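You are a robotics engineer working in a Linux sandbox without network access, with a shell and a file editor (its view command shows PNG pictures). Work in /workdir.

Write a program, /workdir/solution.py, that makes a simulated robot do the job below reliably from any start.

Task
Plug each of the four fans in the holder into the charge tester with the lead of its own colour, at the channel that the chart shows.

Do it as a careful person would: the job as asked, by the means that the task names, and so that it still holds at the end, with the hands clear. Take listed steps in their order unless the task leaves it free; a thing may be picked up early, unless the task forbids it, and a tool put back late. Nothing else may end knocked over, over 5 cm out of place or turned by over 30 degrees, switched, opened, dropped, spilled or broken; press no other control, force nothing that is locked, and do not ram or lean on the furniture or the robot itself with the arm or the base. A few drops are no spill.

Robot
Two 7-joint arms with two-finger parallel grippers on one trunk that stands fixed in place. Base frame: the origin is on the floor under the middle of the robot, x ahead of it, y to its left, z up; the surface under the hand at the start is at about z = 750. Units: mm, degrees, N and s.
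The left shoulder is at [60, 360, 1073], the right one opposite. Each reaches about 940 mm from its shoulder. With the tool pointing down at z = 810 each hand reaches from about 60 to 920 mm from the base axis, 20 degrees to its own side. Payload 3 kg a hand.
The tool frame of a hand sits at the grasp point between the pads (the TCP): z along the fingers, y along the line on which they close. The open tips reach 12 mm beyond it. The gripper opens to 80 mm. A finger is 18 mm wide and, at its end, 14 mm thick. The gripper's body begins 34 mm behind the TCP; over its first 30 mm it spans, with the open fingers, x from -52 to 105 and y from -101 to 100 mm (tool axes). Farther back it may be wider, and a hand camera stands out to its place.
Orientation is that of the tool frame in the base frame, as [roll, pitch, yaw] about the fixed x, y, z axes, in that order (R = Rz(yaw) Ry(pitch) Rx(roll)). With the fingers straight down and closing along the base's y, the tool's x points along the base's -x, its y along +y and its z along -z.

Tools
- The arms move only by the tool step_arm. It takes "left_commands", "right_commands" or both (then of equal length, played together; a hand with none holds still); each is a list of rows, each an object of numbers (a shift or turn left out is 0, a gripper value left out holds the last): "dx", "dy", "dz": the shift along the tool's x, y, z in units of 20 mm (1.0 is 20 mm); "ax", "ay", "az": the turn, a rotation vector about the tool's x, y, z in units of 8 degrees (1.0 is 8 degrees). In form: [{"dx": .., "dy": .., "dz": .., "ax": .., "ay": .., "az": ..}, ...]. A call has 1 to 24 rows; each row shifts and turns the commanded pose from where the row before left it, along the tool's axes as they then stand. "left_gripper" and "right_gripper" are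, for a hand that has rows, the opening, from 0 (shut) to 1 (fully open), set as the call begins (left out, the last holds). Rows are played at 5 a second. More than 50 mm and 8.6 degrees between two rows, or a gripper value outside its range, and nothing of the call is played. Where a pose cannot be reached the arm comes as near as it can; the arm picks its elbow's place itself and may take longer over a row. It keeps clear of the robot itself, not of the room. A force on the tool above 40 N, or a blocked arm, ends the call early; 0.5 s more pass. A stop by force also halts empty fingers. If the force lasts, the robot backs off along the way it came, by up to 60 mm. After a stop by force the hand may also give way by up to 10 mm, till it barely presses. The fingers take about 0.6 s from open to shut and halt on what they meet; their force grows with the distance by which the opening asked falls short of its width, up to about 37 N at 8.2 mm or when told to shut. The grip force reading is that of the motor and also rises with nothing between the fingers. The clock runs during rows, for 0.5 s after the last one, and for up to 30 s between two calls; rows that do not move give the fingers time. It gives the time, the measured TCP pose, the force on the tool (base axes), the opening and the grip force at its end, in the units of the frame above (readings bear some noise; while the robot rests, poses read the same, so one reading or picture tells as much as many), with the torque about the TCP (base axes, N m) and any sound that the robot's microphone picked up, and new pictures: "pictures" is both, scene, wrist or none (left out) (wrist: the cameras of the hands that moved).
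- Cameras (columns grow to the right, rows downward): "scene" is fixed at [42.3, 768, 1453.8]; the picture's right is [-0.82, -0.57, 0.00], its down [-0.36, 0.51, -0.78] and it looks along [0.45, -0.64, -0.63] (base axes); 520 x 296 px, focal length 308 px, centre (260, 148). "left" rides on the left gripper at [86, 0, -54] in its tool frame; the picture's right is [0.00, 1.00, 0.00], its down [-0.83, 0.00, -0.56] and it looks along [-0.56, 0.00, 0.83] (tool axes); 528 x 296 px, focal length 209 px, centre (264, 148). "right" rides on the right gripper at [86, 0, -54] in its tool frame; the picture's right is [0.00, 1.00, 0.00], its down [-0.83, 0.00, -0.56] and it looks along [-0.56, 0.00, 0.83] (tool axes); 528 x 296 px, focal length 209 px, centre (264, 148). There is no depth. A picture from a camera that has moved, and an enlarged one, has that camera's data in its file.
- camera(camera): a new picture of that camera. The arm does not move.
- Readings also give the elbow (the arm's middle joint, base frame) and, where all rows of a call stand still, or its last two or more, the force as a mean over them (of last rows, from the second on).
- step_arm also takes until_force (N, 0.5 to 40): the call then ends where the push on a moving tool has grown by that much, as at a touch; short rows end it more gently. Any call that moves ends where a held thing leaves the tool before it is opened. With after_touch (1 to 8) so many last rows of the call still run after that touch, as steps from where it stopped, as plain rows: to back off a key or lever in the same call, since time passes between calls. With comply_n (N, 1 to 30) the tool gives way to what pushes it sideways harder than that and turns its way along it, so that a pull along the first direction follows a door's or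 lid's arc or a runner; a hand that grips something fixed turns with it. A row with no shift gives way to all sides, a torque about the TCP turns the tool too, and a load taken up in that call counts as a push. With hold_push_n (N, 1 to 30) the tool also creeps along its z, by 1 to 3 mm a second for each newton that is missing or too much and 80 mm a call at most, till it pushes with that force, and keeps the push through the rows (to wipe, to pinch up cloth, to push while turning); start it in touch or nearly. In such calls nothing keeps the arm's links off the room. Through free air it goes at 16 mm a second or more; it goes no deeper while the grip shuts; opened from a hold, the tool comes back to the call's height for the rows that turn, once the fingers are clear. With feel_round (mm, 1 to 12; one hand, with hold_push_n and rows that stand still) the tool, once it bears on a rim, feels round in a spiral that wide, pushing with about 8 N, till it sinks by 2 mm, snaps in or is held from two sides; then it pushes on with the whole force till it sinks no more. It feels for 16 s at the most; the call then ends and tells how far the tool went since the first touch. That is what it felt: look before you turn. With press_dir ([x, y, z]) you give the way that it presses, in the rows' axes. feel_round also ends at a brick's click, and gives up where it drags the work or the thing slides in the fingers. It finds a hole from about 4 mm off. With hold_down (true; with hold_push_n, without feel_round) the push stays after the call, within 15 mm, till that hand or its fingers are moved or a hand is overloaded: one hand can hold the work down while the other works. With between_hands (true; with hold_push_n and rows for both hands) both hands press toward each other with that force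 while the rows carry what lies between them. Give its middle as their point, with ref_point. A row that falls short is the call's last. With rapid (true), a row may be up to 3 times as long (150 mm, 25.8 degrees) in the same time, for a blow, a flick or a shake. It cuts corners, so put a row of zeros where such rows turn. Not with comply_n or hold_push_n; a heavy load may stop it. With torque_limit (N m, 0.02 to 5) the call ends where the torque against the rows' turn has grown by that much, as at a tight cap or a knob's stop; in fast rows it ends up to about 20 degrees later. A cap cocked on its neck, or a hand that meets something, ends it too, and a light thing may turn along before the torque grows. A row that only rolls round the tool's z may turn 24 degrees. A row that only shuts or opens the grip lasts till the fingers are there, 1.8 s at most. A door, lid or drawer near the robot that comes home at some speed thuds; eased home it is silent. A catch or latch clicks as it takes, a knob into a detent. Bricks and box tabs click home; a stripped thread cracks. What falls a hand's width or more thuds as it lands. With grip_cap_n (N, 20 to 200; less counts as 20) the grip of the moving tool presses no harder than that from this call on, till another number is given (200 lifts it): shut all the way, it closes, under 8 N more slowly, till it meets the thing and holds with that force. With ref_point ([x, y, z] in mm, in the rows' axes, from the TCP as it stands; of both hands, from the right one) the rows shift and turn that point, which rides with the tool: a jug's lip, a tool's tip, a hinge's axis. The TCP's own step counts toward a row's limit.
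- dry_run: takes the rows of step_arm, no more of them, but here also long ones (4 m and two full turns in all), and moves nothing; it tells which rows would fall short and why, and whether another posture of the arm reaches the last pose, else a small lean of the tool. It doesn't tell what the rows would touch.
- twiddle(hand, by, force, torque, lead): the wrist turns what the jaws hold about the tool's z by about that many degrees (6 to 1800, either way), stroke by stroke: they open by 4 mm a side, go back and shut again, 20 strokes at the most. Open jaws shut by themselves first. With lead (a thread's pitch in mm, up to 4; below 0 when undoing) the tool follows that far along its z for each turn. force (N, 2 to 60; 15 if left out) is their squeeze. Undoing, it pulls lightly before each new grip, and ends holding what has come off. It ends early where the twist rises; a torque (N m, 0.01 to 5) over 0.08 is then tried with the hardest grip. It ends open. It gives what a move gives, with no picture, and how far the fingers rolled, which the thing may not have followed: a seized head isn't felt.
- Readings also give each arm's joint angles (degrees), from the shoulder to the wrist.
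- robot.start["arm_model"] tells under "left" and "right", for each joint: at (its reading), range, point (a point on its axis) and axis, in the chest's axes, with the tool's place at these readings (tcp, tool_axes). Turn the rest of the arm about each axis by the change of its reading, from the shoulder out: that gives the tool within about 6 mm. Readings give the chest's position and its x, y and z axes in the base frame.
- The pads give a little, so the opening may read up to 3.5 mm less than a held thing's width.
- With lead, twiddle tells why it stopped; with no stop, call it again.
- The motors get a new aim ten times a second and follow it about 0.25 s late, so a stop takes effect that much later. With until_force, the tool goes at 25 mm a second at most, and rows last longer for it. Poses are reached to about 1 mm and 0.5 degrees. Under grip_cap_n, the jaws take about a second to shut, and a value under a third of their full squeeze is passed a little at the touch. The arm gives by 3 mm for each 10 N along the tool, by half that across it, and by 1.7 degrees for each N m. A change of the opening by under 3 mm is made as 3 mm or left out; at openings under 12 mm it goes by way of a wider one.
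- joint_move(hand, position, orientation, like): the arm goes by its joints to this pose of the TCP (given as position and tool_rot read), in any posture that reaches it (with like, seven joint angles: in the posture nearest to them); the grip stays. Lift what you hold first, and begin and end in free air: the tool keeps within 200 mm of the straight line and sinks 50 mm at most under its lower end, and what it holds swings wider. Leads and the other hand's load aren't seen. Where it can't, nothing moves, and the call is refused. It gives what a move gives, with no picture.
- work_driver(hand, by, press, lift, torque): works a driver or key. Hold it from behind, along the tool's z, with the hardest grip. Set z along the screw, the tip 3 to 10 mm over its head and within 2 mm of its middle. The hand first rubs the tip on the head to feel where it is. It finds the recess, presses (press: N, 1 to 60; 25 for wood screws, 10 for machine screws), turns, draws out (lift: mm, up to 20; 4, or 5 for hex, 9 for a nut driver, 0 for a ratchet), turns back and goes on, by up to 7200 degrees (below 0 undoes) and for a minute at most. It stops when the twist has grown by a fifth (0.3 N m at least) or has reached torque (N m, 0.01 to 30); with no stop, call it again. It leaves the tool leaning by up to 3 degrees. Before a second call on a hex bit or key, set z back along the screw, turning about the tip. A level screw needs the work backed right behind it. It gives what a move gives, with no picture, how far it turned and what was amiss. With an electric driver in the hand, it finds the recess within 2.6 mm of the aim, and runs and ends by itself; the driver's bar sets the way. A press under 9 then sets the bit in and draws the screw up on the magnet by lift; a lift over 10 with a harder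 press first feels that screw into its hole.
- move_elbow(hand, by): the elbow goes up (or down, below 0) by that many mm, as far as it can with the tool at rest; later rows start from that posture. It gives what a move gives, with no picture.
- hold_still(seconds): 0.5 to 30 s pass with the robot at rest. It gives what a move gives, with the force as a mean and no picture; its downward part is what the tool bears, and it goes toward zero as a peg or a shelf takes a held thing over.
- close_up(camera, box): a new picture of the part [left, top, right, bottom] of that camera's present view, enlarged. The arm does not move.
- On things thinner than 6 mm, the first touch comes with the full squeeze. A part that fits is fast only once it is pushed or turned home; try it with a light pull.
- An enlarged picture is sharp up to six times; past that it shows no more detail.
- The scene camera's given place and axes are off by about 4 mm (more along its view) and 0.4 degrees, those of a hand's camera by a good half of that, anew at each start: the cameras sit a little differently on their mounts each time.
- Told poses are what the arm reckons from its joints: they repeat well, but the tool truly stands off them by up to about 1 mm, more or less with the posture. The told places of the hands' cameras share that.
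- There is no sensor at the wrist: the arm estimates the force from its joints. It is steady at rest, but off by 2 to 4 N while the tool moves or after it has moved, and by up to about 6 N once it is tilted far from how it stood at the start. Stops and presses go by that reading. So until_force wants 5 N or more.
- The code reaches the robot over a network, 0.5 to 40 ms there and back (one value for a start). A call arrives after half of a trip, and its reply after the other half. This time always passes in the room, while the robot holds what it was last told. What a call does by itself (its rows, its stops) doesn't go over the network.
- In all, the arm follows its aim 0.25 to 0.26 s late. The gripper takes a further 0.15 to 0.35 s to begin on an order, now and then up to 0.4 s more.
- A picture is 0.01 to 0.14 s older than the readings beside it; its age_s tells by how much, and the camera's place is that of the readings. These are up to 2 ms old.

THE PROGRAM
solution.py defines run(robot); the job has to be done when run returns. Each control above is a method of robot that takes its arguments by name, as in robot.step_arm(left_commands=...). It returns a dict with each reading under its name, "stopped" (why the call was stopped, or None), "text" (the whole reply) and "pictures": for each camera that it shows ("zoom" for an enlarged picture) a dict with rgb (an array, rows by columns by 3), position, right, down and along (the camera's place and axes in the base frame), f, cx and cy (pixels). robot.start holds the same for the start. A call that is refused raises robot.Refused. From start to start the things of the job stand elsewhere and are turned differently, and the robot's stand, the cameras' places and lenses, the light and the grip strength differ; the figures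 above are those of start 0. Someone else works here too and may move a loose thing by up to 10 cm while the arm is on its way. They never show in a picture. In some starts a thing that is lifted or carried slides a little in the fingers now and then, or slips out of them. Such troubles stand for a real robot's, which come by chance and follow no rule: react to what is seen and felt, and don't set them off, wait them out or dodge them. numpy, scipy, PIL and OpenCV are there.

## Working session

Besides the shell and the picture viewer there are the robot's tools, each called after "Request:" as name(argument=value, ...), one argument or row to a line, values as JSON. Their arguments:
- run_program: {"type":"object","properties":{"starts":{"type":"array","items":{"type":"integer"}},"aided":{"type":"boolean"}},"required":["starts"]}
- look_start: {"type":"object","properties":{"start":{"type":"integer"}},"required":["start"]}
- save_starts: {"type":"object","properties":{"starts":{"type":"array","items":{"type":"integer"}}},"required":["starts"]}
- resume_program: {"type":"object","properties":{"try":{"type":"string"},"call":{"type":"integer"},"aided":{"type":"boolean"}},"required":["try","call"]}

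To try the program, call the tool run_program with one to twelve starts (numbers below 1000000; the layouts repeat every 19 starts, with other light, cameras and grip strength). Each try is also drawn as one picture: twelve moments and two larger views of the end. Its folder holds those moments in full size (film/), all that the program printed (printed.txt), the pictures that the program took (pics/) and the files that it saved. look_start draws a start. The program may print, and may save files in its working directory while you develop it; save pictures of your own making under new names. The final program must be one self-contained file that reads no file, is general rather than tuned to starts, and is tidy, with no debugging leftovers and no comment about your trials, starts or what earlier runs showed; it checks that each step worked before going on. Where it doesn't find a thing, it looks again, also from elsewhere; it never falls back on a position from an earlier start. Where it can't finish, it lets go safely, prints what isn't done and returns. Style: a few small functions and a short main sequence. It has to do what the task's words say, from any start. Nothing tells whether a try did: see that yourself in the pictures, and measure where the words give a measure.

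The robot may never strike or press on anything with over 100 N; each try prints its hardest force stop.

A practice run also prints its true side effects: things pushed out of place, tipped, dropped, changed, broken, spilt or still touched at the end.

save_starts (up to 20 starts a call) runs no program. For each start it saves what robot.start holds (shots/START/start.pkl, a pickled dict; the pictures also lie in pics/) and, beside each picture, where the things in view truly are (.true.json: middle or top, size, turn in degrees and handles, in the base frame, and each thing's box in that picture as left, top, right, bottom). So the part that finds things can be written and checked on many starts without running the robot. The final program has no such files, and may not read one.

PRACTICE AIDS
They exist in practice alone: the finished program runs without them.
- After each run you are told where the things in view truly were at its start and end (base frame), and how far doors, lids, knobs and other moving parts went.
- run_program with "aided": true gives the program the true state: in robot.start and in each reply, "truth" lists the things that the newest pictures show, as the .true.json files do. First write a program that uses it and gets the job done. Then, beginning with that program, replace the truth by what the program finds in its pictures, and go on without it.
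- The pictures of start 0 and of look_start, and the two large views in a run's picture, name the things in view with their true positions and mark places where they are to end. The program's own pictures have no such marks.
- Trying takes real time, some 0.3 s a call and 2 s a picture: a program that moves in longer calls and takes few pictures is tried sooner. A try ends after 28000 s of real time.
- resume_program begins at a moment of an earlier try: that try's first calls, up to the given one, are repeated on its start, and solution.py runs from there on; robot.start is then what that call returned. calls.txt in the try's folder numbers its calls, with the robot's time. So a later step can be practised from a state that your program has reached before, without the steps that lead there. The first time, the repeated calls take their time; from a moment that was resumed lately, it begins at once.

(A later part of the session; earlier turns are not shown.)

```bash
cd /workdir && wc -l main.py dev.py && cat main.py
```

```text
  855 main.py
   93 dev.py
  948 total
"""Plug each fan into the charge tester with the lead of its own colour, at the charted channel.

The left hand puts the small plugs into the fans, the right hand the wide plugs into the tester.
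A plug is taken from the table by its sides and felt into its socket. One that the hand can't take
that way is first pinched by its ends and laid on a free spot.

Units are mm and degrees. A pose is [x, y, z, yaw, tilt]: at yaw 0 the fingers close along y with
the camera behind them, and a positive tilt points them away from the camera.
"""
from dataclasses import dataclass, field
from functools import lru_cache
from itertools import permutations

import cv2
import numpy as np
from scipy.spatial.transform import Rotation

TABLE = 750.0
SOCKET_HEIGHT = 46.5
LEAD_SPAN = 480.0
HOVER = 60.0
RIM = 24
UP = np.array([0, 0, 1.0, 0, 0])

# Brightness, redness and blueness of each colour, as log ratios to the bare table.
TONES = {'white': (0.28, 0.05, 0.02), 'pink': (0.16, 0.47, 0.11),
         'purple': (-0.11, 0.66, 0.73), 'black': (-0.42, 0.05, 0.04)}
DIGITS = {1: '...##. .####. ...##. ...##. ...##. ...##. ...##.',
          2: '.####. ##..## ....## ...##. .##... ##.... ######',
          3: '.####. ##..## ....## ..###. ....## ##..## .####.',
          4: '..###. .####. .#.##. ##.##. ###### ...##. ...##.'}


@dataclass(frozen=True)
class Kind:
    """The measures of one kind of plug and of the station with the four sockets for it."""
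    name: str
    length: float
    width: float
    height: float
    tip: tuple        # length and width of the metal tip
    tilt: float       # lean of the hand that keeps it off the station
    port: tuple       # half width and half height of the dark patch that marks a socket
    pitch: float      # from socket to socket
    blocks: tuple     # the station's parts: how far behind the sockets they begin, half width, height


SMALL = Kind('small', 24, 11.5, 7.5, (6.5, 8.3), 0, (4.6, 1.6), 76, ((-3, 136, 63), (9, 168, 50)))
WIDE = Kind('wide', 28, 16, 9, (9, 12), 6, (13.5, 8.5), 54, ((-3, 122, 89),))


@dataclass
class Place:
    """A point with a heading: the middle of a plug's body, the mouth of a socket."""
    point: np.ndarray
    heading: float

    def at(self, ahead=0.0, left=0.0, up=0.0):
        ahead, left, up = np.broadcast_arrays(ahead, left, up)
        return self.point + np.stack([ahead, left, up], -1) @ turned(self.heading).T

    def offsets(self, points):
        """How far ahead and to the left of this place some points are."""
        return np.moveaxis((points - self.point) @ turned(self.heading), -1, 0)[:2]


@dataclass(eq=False)
class End:
    """One end of a lead and the socket that it belongs in."""
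    colour: str
    kind: Kind
    socket: Place
    far_socket: Place
    plugged: bool = False
    tries: int = 0    # to plug it in
    moves: int = 0    # to lay it elsewhere
    decoys: list = field(default_factory=list)    # places where something else looked like it


@dataclass
class Grasp:
    """A way to hold a plug: by its sides or pinched by its ends, the hand turned against it."""
    pinch: bool
    turn: float
    tilt: float


class Stuck(Exception):
    """The job can't go on."""


# ---------------------------------------------------------------- geometry

def turned(angle):
    """The rotation about the vertical."""
    cos, sin = np.cos(np.radians(angle)), np.sin(np.radians(angle))
    return np.array([[cos, -sin, 0], [sin, cos, 0], [0, 0, 1]])


def wrapped(angle):
    return (angle + 180) % 360 - 180


def ramp(value, low, high):
    return np.clip((value - low) / (high - low), 0, 1)


def tool_axes(pose):
    cos, sin = np.cos(np.radians(pose[4])), np.sin(np.radians(pose[4]))
    return turned(pose[3]) @ np.array([[-cos, 0, sin], [0, 1, 0], [-sin, 0, -cos]])


def pose_at(place, ahead, up, tilt, left=0.0):
    """A pose near a place, facing the way it heads."""
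    return np.r_[place.at(ahead, left, up), place.heading, tilt]


def grid(middle, half_x, half_y, step):
    """Level points round a middle; rows run along x and columns along y."""
    x, y = np.meshgrid(np.arange(-half_x, half_x + step / 2, step),
                       np.arange(-half_y, half_y + step / 2, step), indexing='ij')
    return middle + np.stack([x, y, 0 * x], -1)


def distance_to_lines(point, start, ends):
    """How far a point is from the stretches between a start and each of some ends."""
    ways = ends - start
    share = np.clip(ways @ (point - start) / (np.square(ways).sum(-1) + 1), 0, 1)
    return np.linalg.norm(start + share[:, None] * ways - point, axis=-1)


def peak(score):
    return np.unravel_index(np.argmax(score), score.shape)


# ---------------------------------------------------------------- the hands

class Hand:
    """One arm with its gripper and camera."""

    def __init__(self, robot, side):
        self.robot, self.side = robot, side
        self.outward = 1 if side == 'left' else -1
        self.shoulder = np.array([60, 360 * self.outward, 1073.0])
        self.mount = np.array([85.6, 0, -53.7])
        self.pose, self.sounds = np.zeros(5), set()
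        self.read(robot.start)

    def read(self, reply):
        self.reply = reply
        self.sounds |= {sound for sound in ('snap', 'pop') if sound in reply.get('text', '').partition('heard:')[2]}
        self.width = reply[self.side + '_grip_width']
        self.axes = Rotation.from_euler('xyz', reply[self.side + '_tool_rot'], degrees=True).as_matrix()
        yaw = np.degrees(np.arctan2(-self.axes[0, 1], self.axes[1, 1]))
        tilt = np.degrees(np.arctan2(-self.axes[2, 0], -self.axes[2, 2]))
        self.pose = np.r_[reply[self.side + '_position'], self.pose[3] + wrapped(yaw - self.pose[3]), tilt]

    def play(self, rows, opening=None, **options):
        """Plays rows; false if they were stopped."""
        if opening is not None:
            options[self.side + '_gripper'] = opening / 80
        for first in range(0, len(rows), 20):
            self.read(self.robot.step_arm(**{self.side + '_commands': rows[first:first + 20]}, **options))
            if self.reply['stopped']:
                return False
        return True

    def rows(self, poses):
        """The rows that lead from here through some poses."""
        rows, point, axes = [], self.pose[:3], self.axes
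        for pose in poses:
            shift = axes.T @ (pose[:3] - point) / 20
            point, before, axes = pose[:3], axes, tool_axes(pose)
            turn = Rotation.from_matrix(before.T @ axes).as_rotvec(degrees=True) / 8
            rows.append(dict(zip(('dx', 'dy', 'dz', 'ax', 'ay', 'az'), map(float, [*shift, *turn]))))
        return rows

    def move(self, goal, step=45.0, **options):
        """Goes straight to a pose and settles there; false if it didn't get there."""
        way = goal - self.pose
        count = int(max(np.linalg.norm(way[:3]) / step, np.linalg.norm(way[3:]) / 8)) + 1
        rows = self.rows(np.linspace(self.pose, goal, count + 1)[1:])
        return self.play(rows + [{}] * 2, **options) and np.abs(goal - self.pose).max() < 6

    def can_follow(self, poses):
        """Whether the arm, as it stands, can go straight from one pose to the next."""
        path = [pose for start, goal in zip([self.pose] + poses, poses) for pose in np.linspace(start, goal, 4)[1:]]
        return 'every row is in reach' in self.robot.dry_run(**{self.side + '_commands': self.rows(path)})['text']

    def align(self, goal, **options):
        """Goes to a pose and takes out what it was missed by."""
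        return self.move(goal, **options) and (np.abs(goal - self.pose).max() < 0.4 or self.move(goal))

    def swing(self, goal, lean=1):
        """Takes the empty hand to a high pose in a fresh posture. With the elbow leaning in, the wrist has most play."""
        if self.pose[2] < TABLE + 90:
            self.move(np.r_[self.pose[:2], TABLE + 100, self.pose[3:]])
        angles = Rotation.from_matrix(tool_axes(goal)).as_euler('xyz', degrees=True)
        self.read(self.robot.joint_move(hand=self.side, position=goal[:3].tolist(), orientation=angles.tolist(),
                                        like=[-72 * lean, -30, 80 * lean, 130, 28 * lean, 87, 0]))
        self.pose[3] = wrapped(self.pose[3])

    def grip(self, opening):
        self.play([{}] * 7, opening)
        return self.width

    def reaches(self, pose):
        """Whether the arm gets to a pose with ease, without folding up or stretching out."""
        axis = tool_axes(pose)[:, 2]
        way = pose[:3] - 207 * axis - self.shoulder
        return 222 < np.hypot(way @ axis, np.linalg.norm(np.cross(way, axis)) - 88) < 700

    def look(self, box=None):
        """A picture of the whole view or of a part of it, from the calibrated place of the camera."""
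        if box is None:
            picture = self.robot.camera(camera=self.side)['pictures'][self.side]
        else:
            picture = self.robot.close_up(camera=self.side, box=[int(v) for v in box])['pictures']['zoom']
        return dict(picture, position=self.pose[:3] + self.axes @ self.mount, rgb=picture['rgb'].astype(np.float32))

    def look_at(self, point, zoom):
        x, y, z = self.axes.T @ (point - self.pose[:3]) - self.mount
        depth = 0.827 * z - 0.562 * x
        middle = np.array([264, 148]) + 209 * np.array([y, -0.827 * x - 0.562 * z]) / depth
        half = np.array([264, 148]) / zoom
        middle = np.clip(middle, half, np.array([528, 296]) - half)
        return self.look([*(middle - half), *(middle + half)])

    def calibrate(self):
        """Finds where the camera sits from where it sees the dark pads of the shut fingers."""
        self.grip(0)
        picture = self.look([198, 196, 330, 270])
        y, z = np.arange(-16, 16, 0.05), np.arange(6, -14, -0.05)
        face = np.stack(np.broadcast_arrays(9.0, y, z[:, None]), -1)
        grey = sample(picture, self.pose[:3] + face @ self.axes.T).mean(-1)
        across, middle = grey[:120].mean(0), len(y) // 2
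        level = (across[middle] + np.percentile(across, 85)) / 2
        left, right = middle - np.argmax(across[middle::-1] > level), middle + np.argmax(across[middle:] > level)
        step = np.argmax(grey[:, np.r_[left + 10:left + 20, right - 20:right - 10]].mean(1) > level)
        seen = np.array([9, (y[left] + y[right]) / 2, z[step]])
        mount = np.array([9, 0, -4.85]) - (seen - self.mount) * 16.6 / max(y[right] - y[left], 1)
        if np.linalg.norm(mount - self.mount) < 12:
            self.mount = mount

    def stow(self):
        """Takes the hand up and out of the other one's way."""
        self.swing(np.array([480, 480 * self.outward, 1100, 0, 0]), lean=0)


# ---------------------------------------------------------------- pictures

def project(picture, points):
    way = points - picture['position']
    scale = picture['f'] / np.maximum(way @ picture['along'], 1)
    return picture['cx'] + scale * (way @ picture['right']) - 0.5, picture['cy'] + scale * (way @ picture['down']) - 0.5


def sample(picture, points):
    """The colours in which a picture shows a two-dimensional array of points."""
    u, v = project(picture, points)
    return cv2.remap(picture['rgb'], u.astype(np.float32), v.astype(np.float32), cv2.INTER_LINEAR,
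                     borderMode=cv2.BORDER_REPLICATE)


def shows(picture, points):
    u, v = project(picture, points)
    rows, columns = picture['rgb'].shape[:2]
    return (u >= 0) & (u <= columns - 1) & (v >= 0) & (v <= rows - 1)


def middling(rgb):
    return np.median(rgb.reshape(-1, 3), 0)


def tone(rgb, reference):
    red, green, blue = np.moveaxis(np.log((rgb + 4) / (reference + 4)), -1, 0)
    return np.stack([(red + green + blue) / 6, red - green, blue - green], -1)


def strengths(tones):
    """For each colour, how strongly (about 1 in full) each of some tones is of that colour."""
    known = np.array(list(TONES.values()))
    sizes = np.linalg.norm(known, axis=1)
    parts = tones @ (known.T / sizes)
    kept = (parts >= parts.max(-1, keepdims=True)) & (parts > 0.8 * np.linalg.norm(tones, axis=-1, keepdims=True))
    return dict(zip(TONES, np.moveaxis(kept * parts / sizes, -1, 0).astype(np.float32)))


def name_colours(tones, colours):
    """The order of some colours that fits some tones best."""
    return min(permutations(colours), key=lambda order: np.square(tones - [TONES[c] for c in order]).sum())


def table_tones(rgb, shown, blur):
    """The tones of a top view against the bare table nearby, which takes out light and shade."""
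    def bare(limit):
        return shown & (np.linalg.norm(tone(rgb, reference) * (2, 3, 3), axis=-1) < limit)

    def smooth(image):
        small = cv2.resize(image, None, fx=0.25, fy=0.25, interpolation=cv2.INTER_AREA)
        return cv2.resize(cv2.GaussianBlur(small, (0, 0), blur / 4), image.shape[1::-1])

    rows, columns = (slice(size // 4, 3 * size // 4) for size in shown.shape)
    reference = middling(rgb[rows, columns])
    for limit in (0.4, 0.3, 0.15):
        weight = bare(limit).astype(np.float32)[..., None]
        total = smooth(np.dstack([rgb * weight, weight]))
        reference = (total[..., :3] + 0.01 * reference) / (total[..., 3:] + 0.01)
    return tone(rgb, reference)


def opened(mask, rows, columns):
    return cv2.morphologyEx(mask.astype(np.uint8), cv2.MORPH_OPEN, np.ones((rows, columns), np.uint8))


def grown(mask, size):
    return cv2.dilate(mask.astype(np.uint8), np.ones((size, size), np.uint8)) > 0


def blobs(mask):
    """The connected parts of a mask, the largest first."""
    _, labels, stats, _ = cv2.connectedComponentsWithStats(mask.astype(np.uint8))
    return [labels == 1 + i for i in np.argsort(-stats[1:, cv2.CC_STAT_AREA])[:12]]


class TopView:
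    """A level patch of the scene as seen in pictures from one place; later pictures count first."""

    def __init__(self, pictures, middle, half_x, half_y, step):
        self.points, self.step, self.camera = grid(middle, half_x, half_y, step), step, pictures[0]['position']
        tones = np.zeros(self.points.shape)
        self.shown = np.zeros(self.points.shape[:2], bool)
        for picture in pictures:
            shown = shows(picture, self.points)
            if shown.any():
                tones[shown] = table_tones(sample(picture, self.points), shown, 14 / step)[shown]
                self.shown |= shown
        self.strengths = strengths(tones)
        sheen = cv2.getStructuringElement(cv2.MORPH_ELLIPSE, (round(5 / step) * 2 + 1,) * 2)
        self.strengths['black'] = (self.strengths['black'] + cv2.morphologyEx(self.strengths['black'], cv2.MORPH_CLOSE, sheen)) / 2
        self.shares = {colour: ramp(image, 0.33, 0.68) for colour, image in self.strengths.items()}
        thick = np.ones((round(7 / step),) * 2, np.uint8)
        self.cables = {colour: cv2.morphologyEx(share, cv2.MORPH_TOPHAT, thick) for colour, share in self.shares.items()}
        self.covered = np.linalg.norm(tones, axis=-1) > 0.13
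< truncated lines 349-556 >
...ess.point - decoy) > 12 for decoy in end.decoys):
                guesses.append((0.7 * best[row, column] + 0.3 * cable_score(view, end.colour, end.kind, guess), guess))
    return [guess for score, guess in sorted(guesses, key=lambda guess: -guess[0])[:3] if score > 0.4]


def find_plug(view, end, allowed):
    """Where the plug of an end lies, or None. The lead's other plug fits the other kind better."""
    fits = []
    for guess in plug_guesses(view, end, allowed):
        (own, plug), (rival, _) = (fit_plug(view, end.colour, kind, guess, np.arange(-12, 13, 4), 9)
                                   for kind in (end.kind, WIDE if end.kind is SMALL else SMALL))
        fits.append((own - 3 * max(rival - own - 0.08, 0), plug))
    score, plug = max(fits, key=lambda fit: fit[0], default=(0, None))
    return plug if score > 0.55 else None


# ---------------------------------------------------------------- choosing a grasp

def opening_for(kind, grasp):
    return kind.length + kind.tip[0] + 12 if grasp.pinch else kind.width + 8


def grasp_pose(plug, kind, grasp):
    """The pose at which the fingertips stand on the table beside a plug."""
    pose = np.array([0, 0, 0, plug.heading + grasp.turn, grasp.tilt], float)
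    axes = tool_axes(pose)
    if grasp.pinch:
        tips = plug.at(kind.tip[0] / 2) - 2 * np.sign(grasp.tilt) * axes[:, 0]
    else:
        tips = plug.at(-0.07 * kind.length)
    pose[:3] = np.r_[tips[:2], TABLE + 9 * abs(axes[2, 0])] - 12 * axes[:, 2]
    return pose


def home_pose(end, grasp):
    """The pose at which a plug that was taken from the table is right in its socket."""
    home = Place(end.socket.at(-end.kind.length / 2), end.socket.heading)
    return grasp_pose(home, end.kind, grasp) + (SOCKET_HEIGHT - end.kind.height / 2) * UP


@lru_cache(maxsize=None)
def underside(opening):
    """Points on the underside of the hand, in the tool's axes."""
    def sheet(x, y, z):
        return [(a, b, z) for a in np.linspace(*x, 5) for b in np.linspace(*y, int(np.ptp(y) / 8) + 2)]

    half = opening / 2
    fingers = [sheet((-9, 9), (side * half, side * (half + thick)), z)
               for side in (-1, 1) for thick, z in ((14, 12), (16, -6), (21, -15), (26, -25))]
    body = sheet((-18, 18), (-100, 100), -35) + sheet((-30, 30), (-100, 100), -70)
    return np.array(sum(fingers, body + sheet((-52, -18), (-17, 17), -45) + sheet((18, 100), (-45, 45), -49)))


def station_front(ends, kind):
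    sockets = [end.socket for end in ends if end.kind is kind]
    return Place(np.mean([socket.point for socket in sockets], 0), sockets[0].heading)


class Room:
    """A survey of the table before one station: what lies on it and how high things stand."""

    def __init__(self, hand, ends, kind, left=0.0):
        self.hand, self.ends = hand, ends
        front, left = station_front(ends, kind), left + 50 * hand.outward
        hand.swing(pose_at(front, -80, 205, -28, left))
        hand.align(pose_at(front, -80, 205, -28, left), opening=0)
        pictures = [hand.look(), hand.look([104, 30, 424, 210])]
        self.view = TopView(pictures, np.r_[front.at(-130, left)[:2], TABLE + 4], 220, 340, 1)
        self.heights = np.zeros(self.view.shown.shape)
        for kind in (SMALL, WIDE):
            for back, half, height in kind.blocks:
                self.raise_box(self.heights, station_front(ends, kind), back, 180, half, height)
        fans, tester = (station_front(ends, kind) for kind in (SMALL, WIDE))
        between = Place((fans.point + tester.point) / 2, fans.heading)
        self.raise_box(self.heights, between, 0, 180, np.linalg.norm(fans.point - between.point), 20)
        self.add_bulky_things()

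    def raise_box(self, heights, place, back, front, half, height):
        ahead, left = place.offsets(self.view.points)
        np.maximum(heights, height * ((ahead > back) & (ahead < front) & (abs(left) < half)), out=heights)

    def add_bulky_things(self):
        """Finds the table's outline, and counts whatever is broad and stands on it as in the way."""
        outline = np.zeros(self.heights.shape, np.uint8)
        bare = opened(self.view.shown & ~self.view.covered, 5, 5)
        for part in blobs(grown(bare, 13))[:1]:
            cv2.fillConvexPoly(outline, cv2.convexHull(cv2.findNonZero(bare * part)), 1)
        bulky = opened(self.view.covered & (outline > 0) & ~grown(self.heights > 0, 41), 27, 27)
        self.table = (outline > 0) & (self.heights == 0) & ~grown(bulky, 25)
        self.heights = np.maximum(self.heights, 70.0 * bulky)

    def with_plugs(self, ends):
        """The heights of things when some ends are in their sockets."""
        heights = self.heights.copy()
        for end in ends:
            self.raise_box(heights, end.socket, -end.kind.length - 20, 0, end.kind.width / 2 + 4, SOCKET_HEIGHT + 5)
        return heights.astype(np.float32)

    def admits(self, pose, opening, heights):
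        """Whether the hand can come down to a pose."""
        points = pose[:3] + underside(opening) @ tool_axes(pose).T
        below = self.view.value(heights, points)[0]
        return not np.any((below > 0) & (points[:, 2] < TABLE + below + 2))

    def clutter(self, plug, end, grasp):
        """How much of other leads lies on a plug or where the fingers go, in square cm."""
        half = opening_for(end.kind, grasp) / 2 + 12
        ahead, left = (half, 9) if grasp.pinch else (11, half)
        points = plug.at(*np.mgrid[-ahead:ahead, -left:left])
        return self.view.value(self.view.others(end.colour), points).sum() / 100

    def grasps(self, plug, end, heights, pinch):
        """The grasps of one sort for which there is room round a plug, the handiest first."""
        if pinch:
            ways = [(turn, tilt) for turn in (-90, 90, -270, 270) for tilt in (-15, 15, -25, 25, -35, 35)]
        else:
            ways = [(turn, -tilt if turn else tilt) for turn in (0, -180, 180) for tilt in (end.kind.tilt, 15, 25)]
        found = []
        for turn, tilt in ways:
            grasp = Grasp(pinch, turn, tilt)
            pose = grasp_pose(plug, end.kind, grasp)
            if -200 < self.hand.outward * pose[3] < 150 and self.admits(pose, opening_for(end.kind, grasp), heights):
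                easy = self.hand.reaches(pose + HOVER * UP)
                found.append((abs(tilt) + 40 * (abs(pose[3]) > 90 if pinch else turn != 0) + 100 * (not easy), grasp))
        return [grasp for _, grasp in sorted(found, key=lambda item: item[0])]

    def grasp_for(self, plug, end, heights, pinch):
        """The handiest grasp of one sort that the arm can carry out, or None."""
        for grasp in self.grasps(plug, end, heights, pinch):
            pose = grasp_pose(plug, end.kind, grasp)
            onward = [] if pinch else [pose + 40 * UP, home_pose(end, grasp)]
            if self.hand.can_follow([pose + HOVER * UP, pose] + onward):
                return grasp
        return None

    def overlap(self, points, earlier, margin):
        """How far some points are inside the stretch that the lead of an end will cover once it is in."""
        return np.maximum(margin - self.hand.outward * earlier.socket.offsets(points)[1], 0)

    def free_spot(self, end, plugs):
        """A clear place to lay a plug, from which it can be taken by its sides when its turn comes."""
        view, plug = self.view, plugs[end]
        busy = np.maximum(view.others(end.colour), grown(~self.table, 51)).astype(np.float32)
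        points = view.points[::8, ::8].reshape(-1, 3)
        cost = view.value(1500 * cv2.blur(busy, (48, 48)) + 800 * cv2.GaussianBlur(busy, (0, 0), 8), points)[0]
        cost += np.linalg.norm(points - plug.point, axis=-1) + np.maximum(-plug.offsets(points)[0], 0)
        cost += 2 * np.maximum(330 - np.linalg.norm((points - self.hand.shoulder)[:, :2], axis=-1), 0)
        earlier = list(plugs)[:list(plugs).index(end)]
        if earlier:
            cost += 4 * self.overlap(points, earlier[-1], 60)
        anchor = plug.at(-300)
        for other in plugs.values():
            if other is not plug:
                cost += 4 * np.maximum(35 - distance_to_lines(other.point, anchor, points), 0)
        cost[np.linalg.norm(points - end.far_socket.point, axis=-1) > LEAD_SPAN] += 1000
        heights = self.with_plugs(e for e in self.ends if e.plugged or e in earlier)
        for point in points[np.argsort(cost)[:1200]]:
            heading = plug.heading + np.degrees(np.arctan2(*Place(anchor, plug.heading).offsets(point)[::-1])) / 2
            if self.hand.reaches(np.r_[point + (-10, 0, HOVER + 8), 0, 0]) and \
                    any(grasp.turn == 0 for grasp in self.grasps(Place(point + (12, 0, 0), heading), end, heights, False)):
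                return Place(point, heading)
        return plug


# ---------------------------------------------------------------- handling a plug

def touch_down(hand, pose):
    """Lowers the hand till it touches, at about a pose, and eases off; false if it met something higher."""
    if not (hand.move(pose + 35 * UP) and hand.align(pose + 10 * UP, step=5, until_force=10)):
        return False
    hand.move(pose - 2 * UP, step=0.8, until_force=5)
    hand.move(hand.pose + 1 * UP)
    return hand.pose[2] < pose[2] + 7.5


def holds(hand, kind, grasp):
    if grasp.pinch:
        return kind.length - 3.5 < hand.width < kind.length + kind.tip[0] + 2
    return kind.width - 2.2 < hand.width < kind.width + 1


def pick(hand, end, guess, grasp):
    """Takes a last close look at a plug and grips it; gives its place, or None."""
    kind = end.kind
    if not hand.move(grasp_pose(guess, kind, grasp) + HOVER * UP, opening=opening_for(kind, grasp)):
        return None
    view = TopView([hand.look_at(guess.point, 1.8)], np.r_[guess.point[:2], TABLE + kind.height / 2], 50, 50, 0.5)
    score, plug = fit_plug(view, end.colour, kind, guess, np.arange(-12, 13, 2), 14)
    if score < 0.5:
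        end.decoys.append(guess.point)
    elif touch_down(hand, grasp_pose(plug, kind, grasp)):
        hand.grip(0)
        if holds(hand, kind, grasp):
            return plug
        hand.grip(opening_for(kind, grasp))
    return None


def lay(hand, end, spot, grasp):
    """Carries the plug in the hand to a spot and lets go of it there."""
    for tilt in (grasp.tilt, grasp.tilt / 2, 0):
        pose = grasp_pose(spot, end.kind, Grasp(grasp.pinch, grasp.turn, tilt))
        if hand.reaches(pose + 40 * UP):
            break
    hand.move(np.r_[hand.pose[:2], max(hand.pose[2], pose[2] + 40), hand.pose[3:]], step=15)
    hand.move(np.r_[pose[:2], hand.pose[2], pose[3:]], step=15)
    touch_down(hand, pose)
    hand.grip(opening_for(end.kind, grasp))


def insert(hand, end, plug, grasp):
    """Carries the plug in the hand to its socket and pushes it in; true if it snapped home."""
    kind, inward = end.kind, np.r_[turned(end.socket.heading)[:, 0], 0, 0]
    home = home_pose(end, grasp) + (hand.pose[2] - grasp_pose(plug, kind, grasp)[2]) * UP
    if not (hand.move(hand.pose + 40 * UP, step=15) and hand.move(home - 70 * inward + 30 * UP, step=20) and hand.move(home - 35 * inward + 20 * UP)):
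        return False
    for spiral in (4, 7):
        if not (holds(hand, kind, grasp) and hand.move(home - 25 * inward, step=10)):
            return False
        hand.align(home - (kind.tip[0] + 3.5) * inward, step=4, until_force=12)
        hand.sounds.clear()
        hand.move(home + 5 * inward, step=1, until_force=15)
        press = dict(hold_push_n=24, press_dir=(hand.axes.T @ inward[:3]).tolist())
        if 'snap' not in hand.sounds and holds(hand, kind, grasp):
            hand.play([{}] * 3, feel_round=spiral, **press)
        if 'snap' not in hand.sounds and holds(hand, kind, grasp):
            hand.play([{}] * 8, **press)
        if 'snap' in hand.sounds:
            return True
        hand.move(hand.pose - 15 * inward, step=5)
    return False


def next_move(room, plugs):
    """What is best done next: an end, the grasp for it and whether it is only to be laid elsewhere."""
    options, first = [], next(iter(plugs), None)
    now = room.with_plugs(end for end in room.ends if end.plugged)
    then = room.with_plugs(end for end in room.ends if end.plugged or end is first)
    for rank, (end, plug) in enumerate(plugs.items()):
        in_the_way = end is not first and end.moves < 2 and (
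            room.overlap(plug.point, first, 35) > 0 or not any(room.grasps(plug, end, then, p) for p in (False, True)))
        for pinch in (False, True):
            grasp = room.grasp_for(plug, end, now, pinch)
            if grasp:
                clutter = room.clutter(plug, end, grasp)
                options.append(((-5 if in_the_way else 3 * rank + 1) + 1.5 * (clutter + end.moves), end, grasp, True))
                if not pinch:
                    options.append((3 * rank + 1.5 * clutter + 2 * end.tries, end, grasp, False))
    return min(options, key=lambda option: option[0])[1:] if options else None


def plug_in(hand, kind, ends):
    """Plugs in the loose ends of one kind, those nearest the other station first."""
    mine = sorted((end for end in ends if end.kind is kind), key=lambda end: end.socket.point[1] * hand.outward)
    for _ in range(20):
        loose = [end for end in mine if not end.plugged]
        if not loose:
            break
        for left in (0, -120, 120):
            room = Room(hand, ends, kind, left)
            plugs = {end: plug for end in loose if (plug := find_plug(room.view, end, room.table))}
            move = next_move(room, plugs)
            if move:
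                break
        else:
            break
        end, grasp, relocate = move
        end.moves += relocate
        end.tries += not relocate
        plug = pick(hand, end, plugs[end], grasp)
        if plug is None:
            continue
        if not relocate and insert(hand, end, plug, grasp):
            end.plugged = True
            hand.grip(opening_for(kind, grasp))
        elif holds(hand, kind, grasp):
            lay(hand, end, room.free_spot(end, plugs), grasp)
    hand.stow()


def plan_ends(left, right):
    """Finds the sockets and reads the chart; gives the eight ends of the four leads."""
    left.stow()
    channels, _ = find_sockets(right, WIDE)
    chart = find_chart(right, channels[0])
    right.stow()
    fans, tones = find_sockets(left, SMALL)
    ends = []
    for colour, fan in zip(name_colours(tones, TONES), fans):
        channel = channels[chart[colour] - 1]
        ends += [End(colour, SMALL, fan, channel), End(colour, WIDE, channel, fan)]
    return ends


def run(robot):
    left, right = Hand(robot, 'left'), Hand(robot, 'right')
    left.calibrate()
    right.calibrate()
    ends = plan_ends(left, right)
    plug_in(left, SMALL, ends)
    plug_in(right, WIDE, ends)
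    for end in ends:
        if not end.plugged:
            print(f'Not done: the {end.kind.name} {end.colour} plug is not in its socket.')
```

```bash
cd /workdir && cat dev.py ed.py mk.sh sm.py lg.sh rp.py t6.py
```

```text
# ================================================================ development logging
import pickle, re, time, traceback
np.set_printoptions(precision=1, suppress=True, linewidth=220)
LOG = open('log.txt', 'w'); PICS = {}; TRUTH = {}; STATE = dict(n=0, t=0); DATA = []
def log(*a):
    print(f"[{STATE['n']} t={STATE['t']:.0f}]", *a, file=LOG, flush=True)
class Proxy:
    def __init__(self, robot):
        self._r = robot; self.Refused = robot.Refused; self.start = robot.start
        for t in robot.start.get('truth') or []: TRUTH[t['name']] = t
    def __getattr__(self, name):
        f = getattr(self._r, name)
        def call(**k):
            r = f(**k); STATE['n'] += 1; STATE['t'] = r.get('t', STATE['t'])
            for t in r.get('truth') or []: TRUTH[t['name']] = t
            heard = re.findall(r'heard: [^\n]*', r.get('text', ''))
            if name in ('step_arm', 'joint_move'):
                s = k.get('hand') or ('left' if 'left_commands' in k else 'right')
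                opts = {a: b for a, b in k.items() if not a.endswith('commands') and a != 'press_dir'}
                log('   .', name[0], s[0], len(k.get(s + '_commands', [])), np.array(r[s + '_position']), np.array(r[s + '_tool_rot']).round(), 'w', r[s + '_grip_width'],
                    'F', np.array(r[s + '_force']), 'q', np.array(r[s + '_joint angles']).round().astype(int), opts or '', (r['stopped'] or '')[:150], heard or '')
            elif name == 'dry_run' and 'every row' not in r['text']: log('   dry', r['text'][:200])
            if heard: log('HEARD', heard)
            return r
        return call
def true_plug(end):
    t = TRUTH.get(f'{end.kind.name} {end.colour} plug')
    if t is None: return None
    h = wrapped(t['yaw'] + 90)
    return Place(Place(np.array(t['centre'], float), h).at(-end.kind.tip[0] / 2), h), t
def err(plug, end):
    tp = true_plug(end)
    if tp is None or plug is None: return f'{plug} truth {tp and tp[1]}'
    p, t = tp
    return f"at {plug.point} h {plug.heading:.0f} err {((plug.point - p.point) @ turned(p.heading))[:2]} {wrapped(plug.heading - p.heading):.1f} z {t['foot_top_z']} tilt {t['tilt']}"
def brief(x):
    if isinstance(x, End): return f'{x.kind.name} {x.colour}'
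    if isinstance(x, Place): return f'P({x.point} {x.heading:.0f})'
    if isinstance(x, Kind): return x.name
    if isinstance(x, Hand): return x.side
    if isinstance(x, (list, tuple)): return '(' + ', '.join(map(brief, x)) + ')'
    if isinstance(x, (Room, TopView, dict)): return '~'
    return str(x)
def trace(name):
    f = globals().get(name)
    if f is None: return
    def g(*a, **k):
        log('>', name, brief(a), k or ''); r = f(*a, **k); log('<', name, brief(r)); return r
    globals()[name] = g
for _n in 'pick lay insert touch_down next_move find_sockets find_chart seated plug_in pull_out drag_aside'.split(): trace(_n)
_pick = pick
def pick(*a):
    r = _pick(*a); STATE['miss'] = 0 if r else STATE.get('miss', 0) + 1; STATE['picks'] = STATE.get('picks', 0) + 1
    if STATE['miss'] >= 4 or STATE['picks'] > 26: raise RuntimeError('dev abort')
    return r
_look = Hand.look
def look(self, box=None):
    p = _look(self, box); key = f"{STATE['n']}{self.side[0]}"
    PICS[key] = dict(p, rgb=p['rgb'].astype(np.uint8), truth=dict(TRUTH), pose=self.pose.copy()); log('   pic', key, box and np.round(box)); return p
Hand.look = look
_cal = Hand.calibrate
def cal(self):
    _cal(self); log('mount', self.side, self.mount)
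Hand.calibrate = cal
_find_plug = find_plug
def find_plug(view, end, *a):
    r = _find_plug(view, end, *a); log('  find', brief(end), err(r, end)); return r
_fit = fit_plug
def fit_plug(view, colour, kind, *a):
    r = _fit(view, colour, kind, *a)
    if view.step < 0.9: log('  fit %.2f' % r[0], err(r[1], End(colour, kind, None, None)))
    return r
_plan = plan_ends
def plan_ends(*a):
    ends = _plan(*a); STATE['ends'] = ends
    w = TRUTH.get('white test fan')
    for e in ends:
        if w:
            X0, yw = w['centre'][0] - 88, w['centre'][1]
            y = yw - 76 * ['white', 'pink', 'purple', 'black'].index(e.colour) if e.kind is SMALL else yw - 305 - 54 * dict(white=2, pink=4, purple=1, black=3)[e.colour]
            log('socket', brief(e), brief(e.socket), 'err', e.socket.point - (X0, y, 796.5))
        else: log('socket', brief(e), brief(e.socket))
    return ends
_run = run
def run(robot):
    t0 = time.process_time()
    try: _run(Proxy(robot))
    except Exception:
        log(traceback.format_exc()); print(traceback.format_exc()[-600:])
    log('cpu', time.process_time() - t0)
    pickle.dump(PICS, open('P.pkl', 'wb'))
class E:
    def __init__(s,f='main.py'): s.f=f; s.s=open(f).read()
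    def rep(s,a,b,all=False):
        assert a in s.s,a
        assert all or s.s.count(a)==1,('ambiguous',a)
        s.s=s.s.replace(a,b)
    def between(s,a,b,new):
        i=s.s.index(a); j=s.s.index(b,i) if b else len(s.s)
        s.s=s.s[:i]+new+s.s[j:]
    def save(s): open(s.f,'w').write(s.s)
#!/bin/bash
cat main.py dev.py > solution.py; python3 -c "import solution" && rm -f log.txt
import re,sys,glob
for d in sorted(glob.glob(f'runs/{sys.argv[1]}_*')):
    if len(sys.argv)>2 and d.split('start')[1] not in sys.argv[2:]: continue
    out=[];cur=None;miss=[];L=open(d+'/log.txt').read().split('\n');ins=False
    for l in L:
        m=re.match(r'\[(\d+) t=(\d+)\] (.*)',l)
        if not m:
            if 'Error' in l or 'Stuck' in l: out.append(l[:100])
            continue
        n,t,x=m.groups()
        if x.startswith('  find'):
            if ' None truth' in x: out.append('NF:'+x.split()[1][0]+x.split()[2][:2])
            else:
                e=re.search(r'err \[\s*(\S+)\s+(\S+?)\s*\] (\S+)',x)
                if e and (abs(float(e[1]))>9 or abs(float(e[2]))>9 or abs(float(e[3]))>15): out.append('WRONG:'+x.split()[1][0]+x.split()[2][:2])
        elif x.startswith('> pick'):
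            k=re.search(r'(small|wide) (\w+), P\(\[\s*(\S+)\s+(\S+).*\] (\S+)\), Grasp\(pinch=(\w+), turn=(\S+), tilt=(\S+?)\)',x)
            out.append(f"|{n} {k[1][0]}{k[2][:2]}({float(k[3]):.0f},{float(k[4]):.0f},{k[5]}){'P' if k[6]=='True' else 'S' if k[7]=='0' else 'F'}{k[8]}")
        elif x.startswith('  fit'):
            if float(x.split()[1])<.7: out.append('fit'+x.split()[1])
        elif x.startswith('< pick None'): out.append('MISS')
        elif x.startswith('> lay'):
            k=re.search(r'P\(\[\s*(\S+)\s+(\S+)',x);out.append(f'>({float(k[1]):.0f},{float(k[2]):.0f})')
        elif x.startswith('> insert'): ins=0
        elif x.startswith('< insert'): out.append(('OK' if 'True' in x else 'FAIL')+'f'*ins)
        elif x.startswith('HEARD') and 'snap' not in x or 'pop' in x: out.append(x[6:30]) if x.startswith('HEARD') else None
        elif x.startswith('   . '):
            if 'feel_round' in x: ins+=1
            k=re.search(r'passed its limit at (\d+)',x)
            if k: out.append(f'!{k[1]}N@{n}')
            elif re.search(r'stopped in row.*(left the|blocked|slip)',x): out.append(f'STOP@{n}')
        elif x.startswith('cpu'): out.append(f'|end {t}s cpu {float(x[4:]):.0f}')
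        elif x.startswith('NOTE'): out.append(x[5:])
    print(d[5:],' '.join(out))
#!/bin/bash
# lg.sh run start from to
awk -v a=$3 -v b=$4 '{n=substr($1,2)+0; if (n>=a && n<=b) print}' runs/$1_start$2/log.txt | grep -v '   pic\|touch_down\|> next_move' | sed -e 's/; the commanded.*//' -e "s/'//g" -e 's/  */ /g' -e 's/ (the readings are from after the stop)//' -e 's/the force on the tool/F/' -e 's/stopped in row/SR/' -e 's/ (\(left\|right\) hand)//' -e "s/{'name.*centre/{/" | cut -c1-${W:-200}
# rp.py run start n [colour]: replay the survey whose last picture is call n
from t3 import *
H.swing=lambda s,*a,**k:None
H.can_follow=lambda s,p:True
def load(run,st,n):
    P=pickle.load(open(f'runs/{run}_start{st}/P.pkl','rb'));k='l' if f'{n}l' in P else 'r'
    pics=[P[f'{n-1}{k}'],P[f'{n}{k}']];T=pics[1]['truth'];T0=[p['truth'] for p in P.values() if 'white test fan' in p['truth']][0];ends=mkends(T0)
    kind,side=(M.SMALL,'left') if k=='l' else (M.WIDE,'right')
    return M.Room(H(side,pics),ends,kind),[e for e in ends if e.kind is kind],T,pics
if __name__=='__main__':
    room,mine,T,pics=load(*sys.argv[1:3],int(sys.argv[3]));v=room.view
    rgb=M.sample(fl(pics[0]),v.points);s=M.shows(pics[1],v.points);rgb[s]=M.sample(fl(pics[1]),v.points)[s];rgb[~v.shown]=0
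    sh=v.shares;m=np.dstack([sh['pink']+sh['white']+.6*sh['purple'],sh['white']+.6*sh['black'],sh['white']+sh['purple']]).clip(0,1)*255
    m[~room.table]=m[~room.table]*.5+50
    for e in mine:
        p=M.find_plug(v,e,room.table);q=tp(T,e) if f'{e.kind.name} {e.colour} plug' in T else None
        print(e.colour,p and (p.point[:2],p.heading),q and (q.point[:2],q.heading),q and M.fit_plug(v,e.colour,e.kind,q,np.arange(-12,13,4),6)[0])
    sheet([rgb[::-1,::-1].astype(np.uint8),m[::-1,::-1].astype(np.uint8)],2)
from t3 import *
import json
for st in range(19):
    T={}
    for f in glob.glob(f'shots/{st}/pics/*.true.json'):
        d=json.load(open(f))
        for t in (d if isinstance(d,list) else d['things']): T[t['name']]=t
    ends=mkends(T);out=[]
    for kind,side in ((M.SMALL,'left'),(M.WIDE,'right')):
        h=H(side,[]);room=M.Room.__new__(M.Room);room.hand=h;room.ends=ends
        v=M.TopView.__new__(M.TopView);v.points=M.grid(np.r_[M.station_front(ends,kind).at(-130)[:2],754],220,340,1);v.step=1;room.view=v;room.heights=np.zeros(v.points.shape[:2])
        for k in (M.SMALL,M.WIDE):
            for b,hf,ht in k.blocks: room.raise_box(room.heights,M.station_front(ends,k),b,180,hf,ht)
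        for e in ends:
            if e.kind is kind:
                if f'{e.kind.name} {e.colour} plug' not in T: out.append('   ?   ');continue
                p=tp(T,e);g=[room.grasps(p,e,room.heights,x) for x in (False,True)]
                out.append(''.join('%s%3d%s'%('P' if x[0].pinch else 'S' if x[0].turn==0 else 'F',x[0].tilt,' ' if h.reaches(M.grasp_pose(p,kind,x[0])+60*M.UP) else '*') if x else '  -  ' for x in g))
    print('%2d'%st,'|'.join(out))
```

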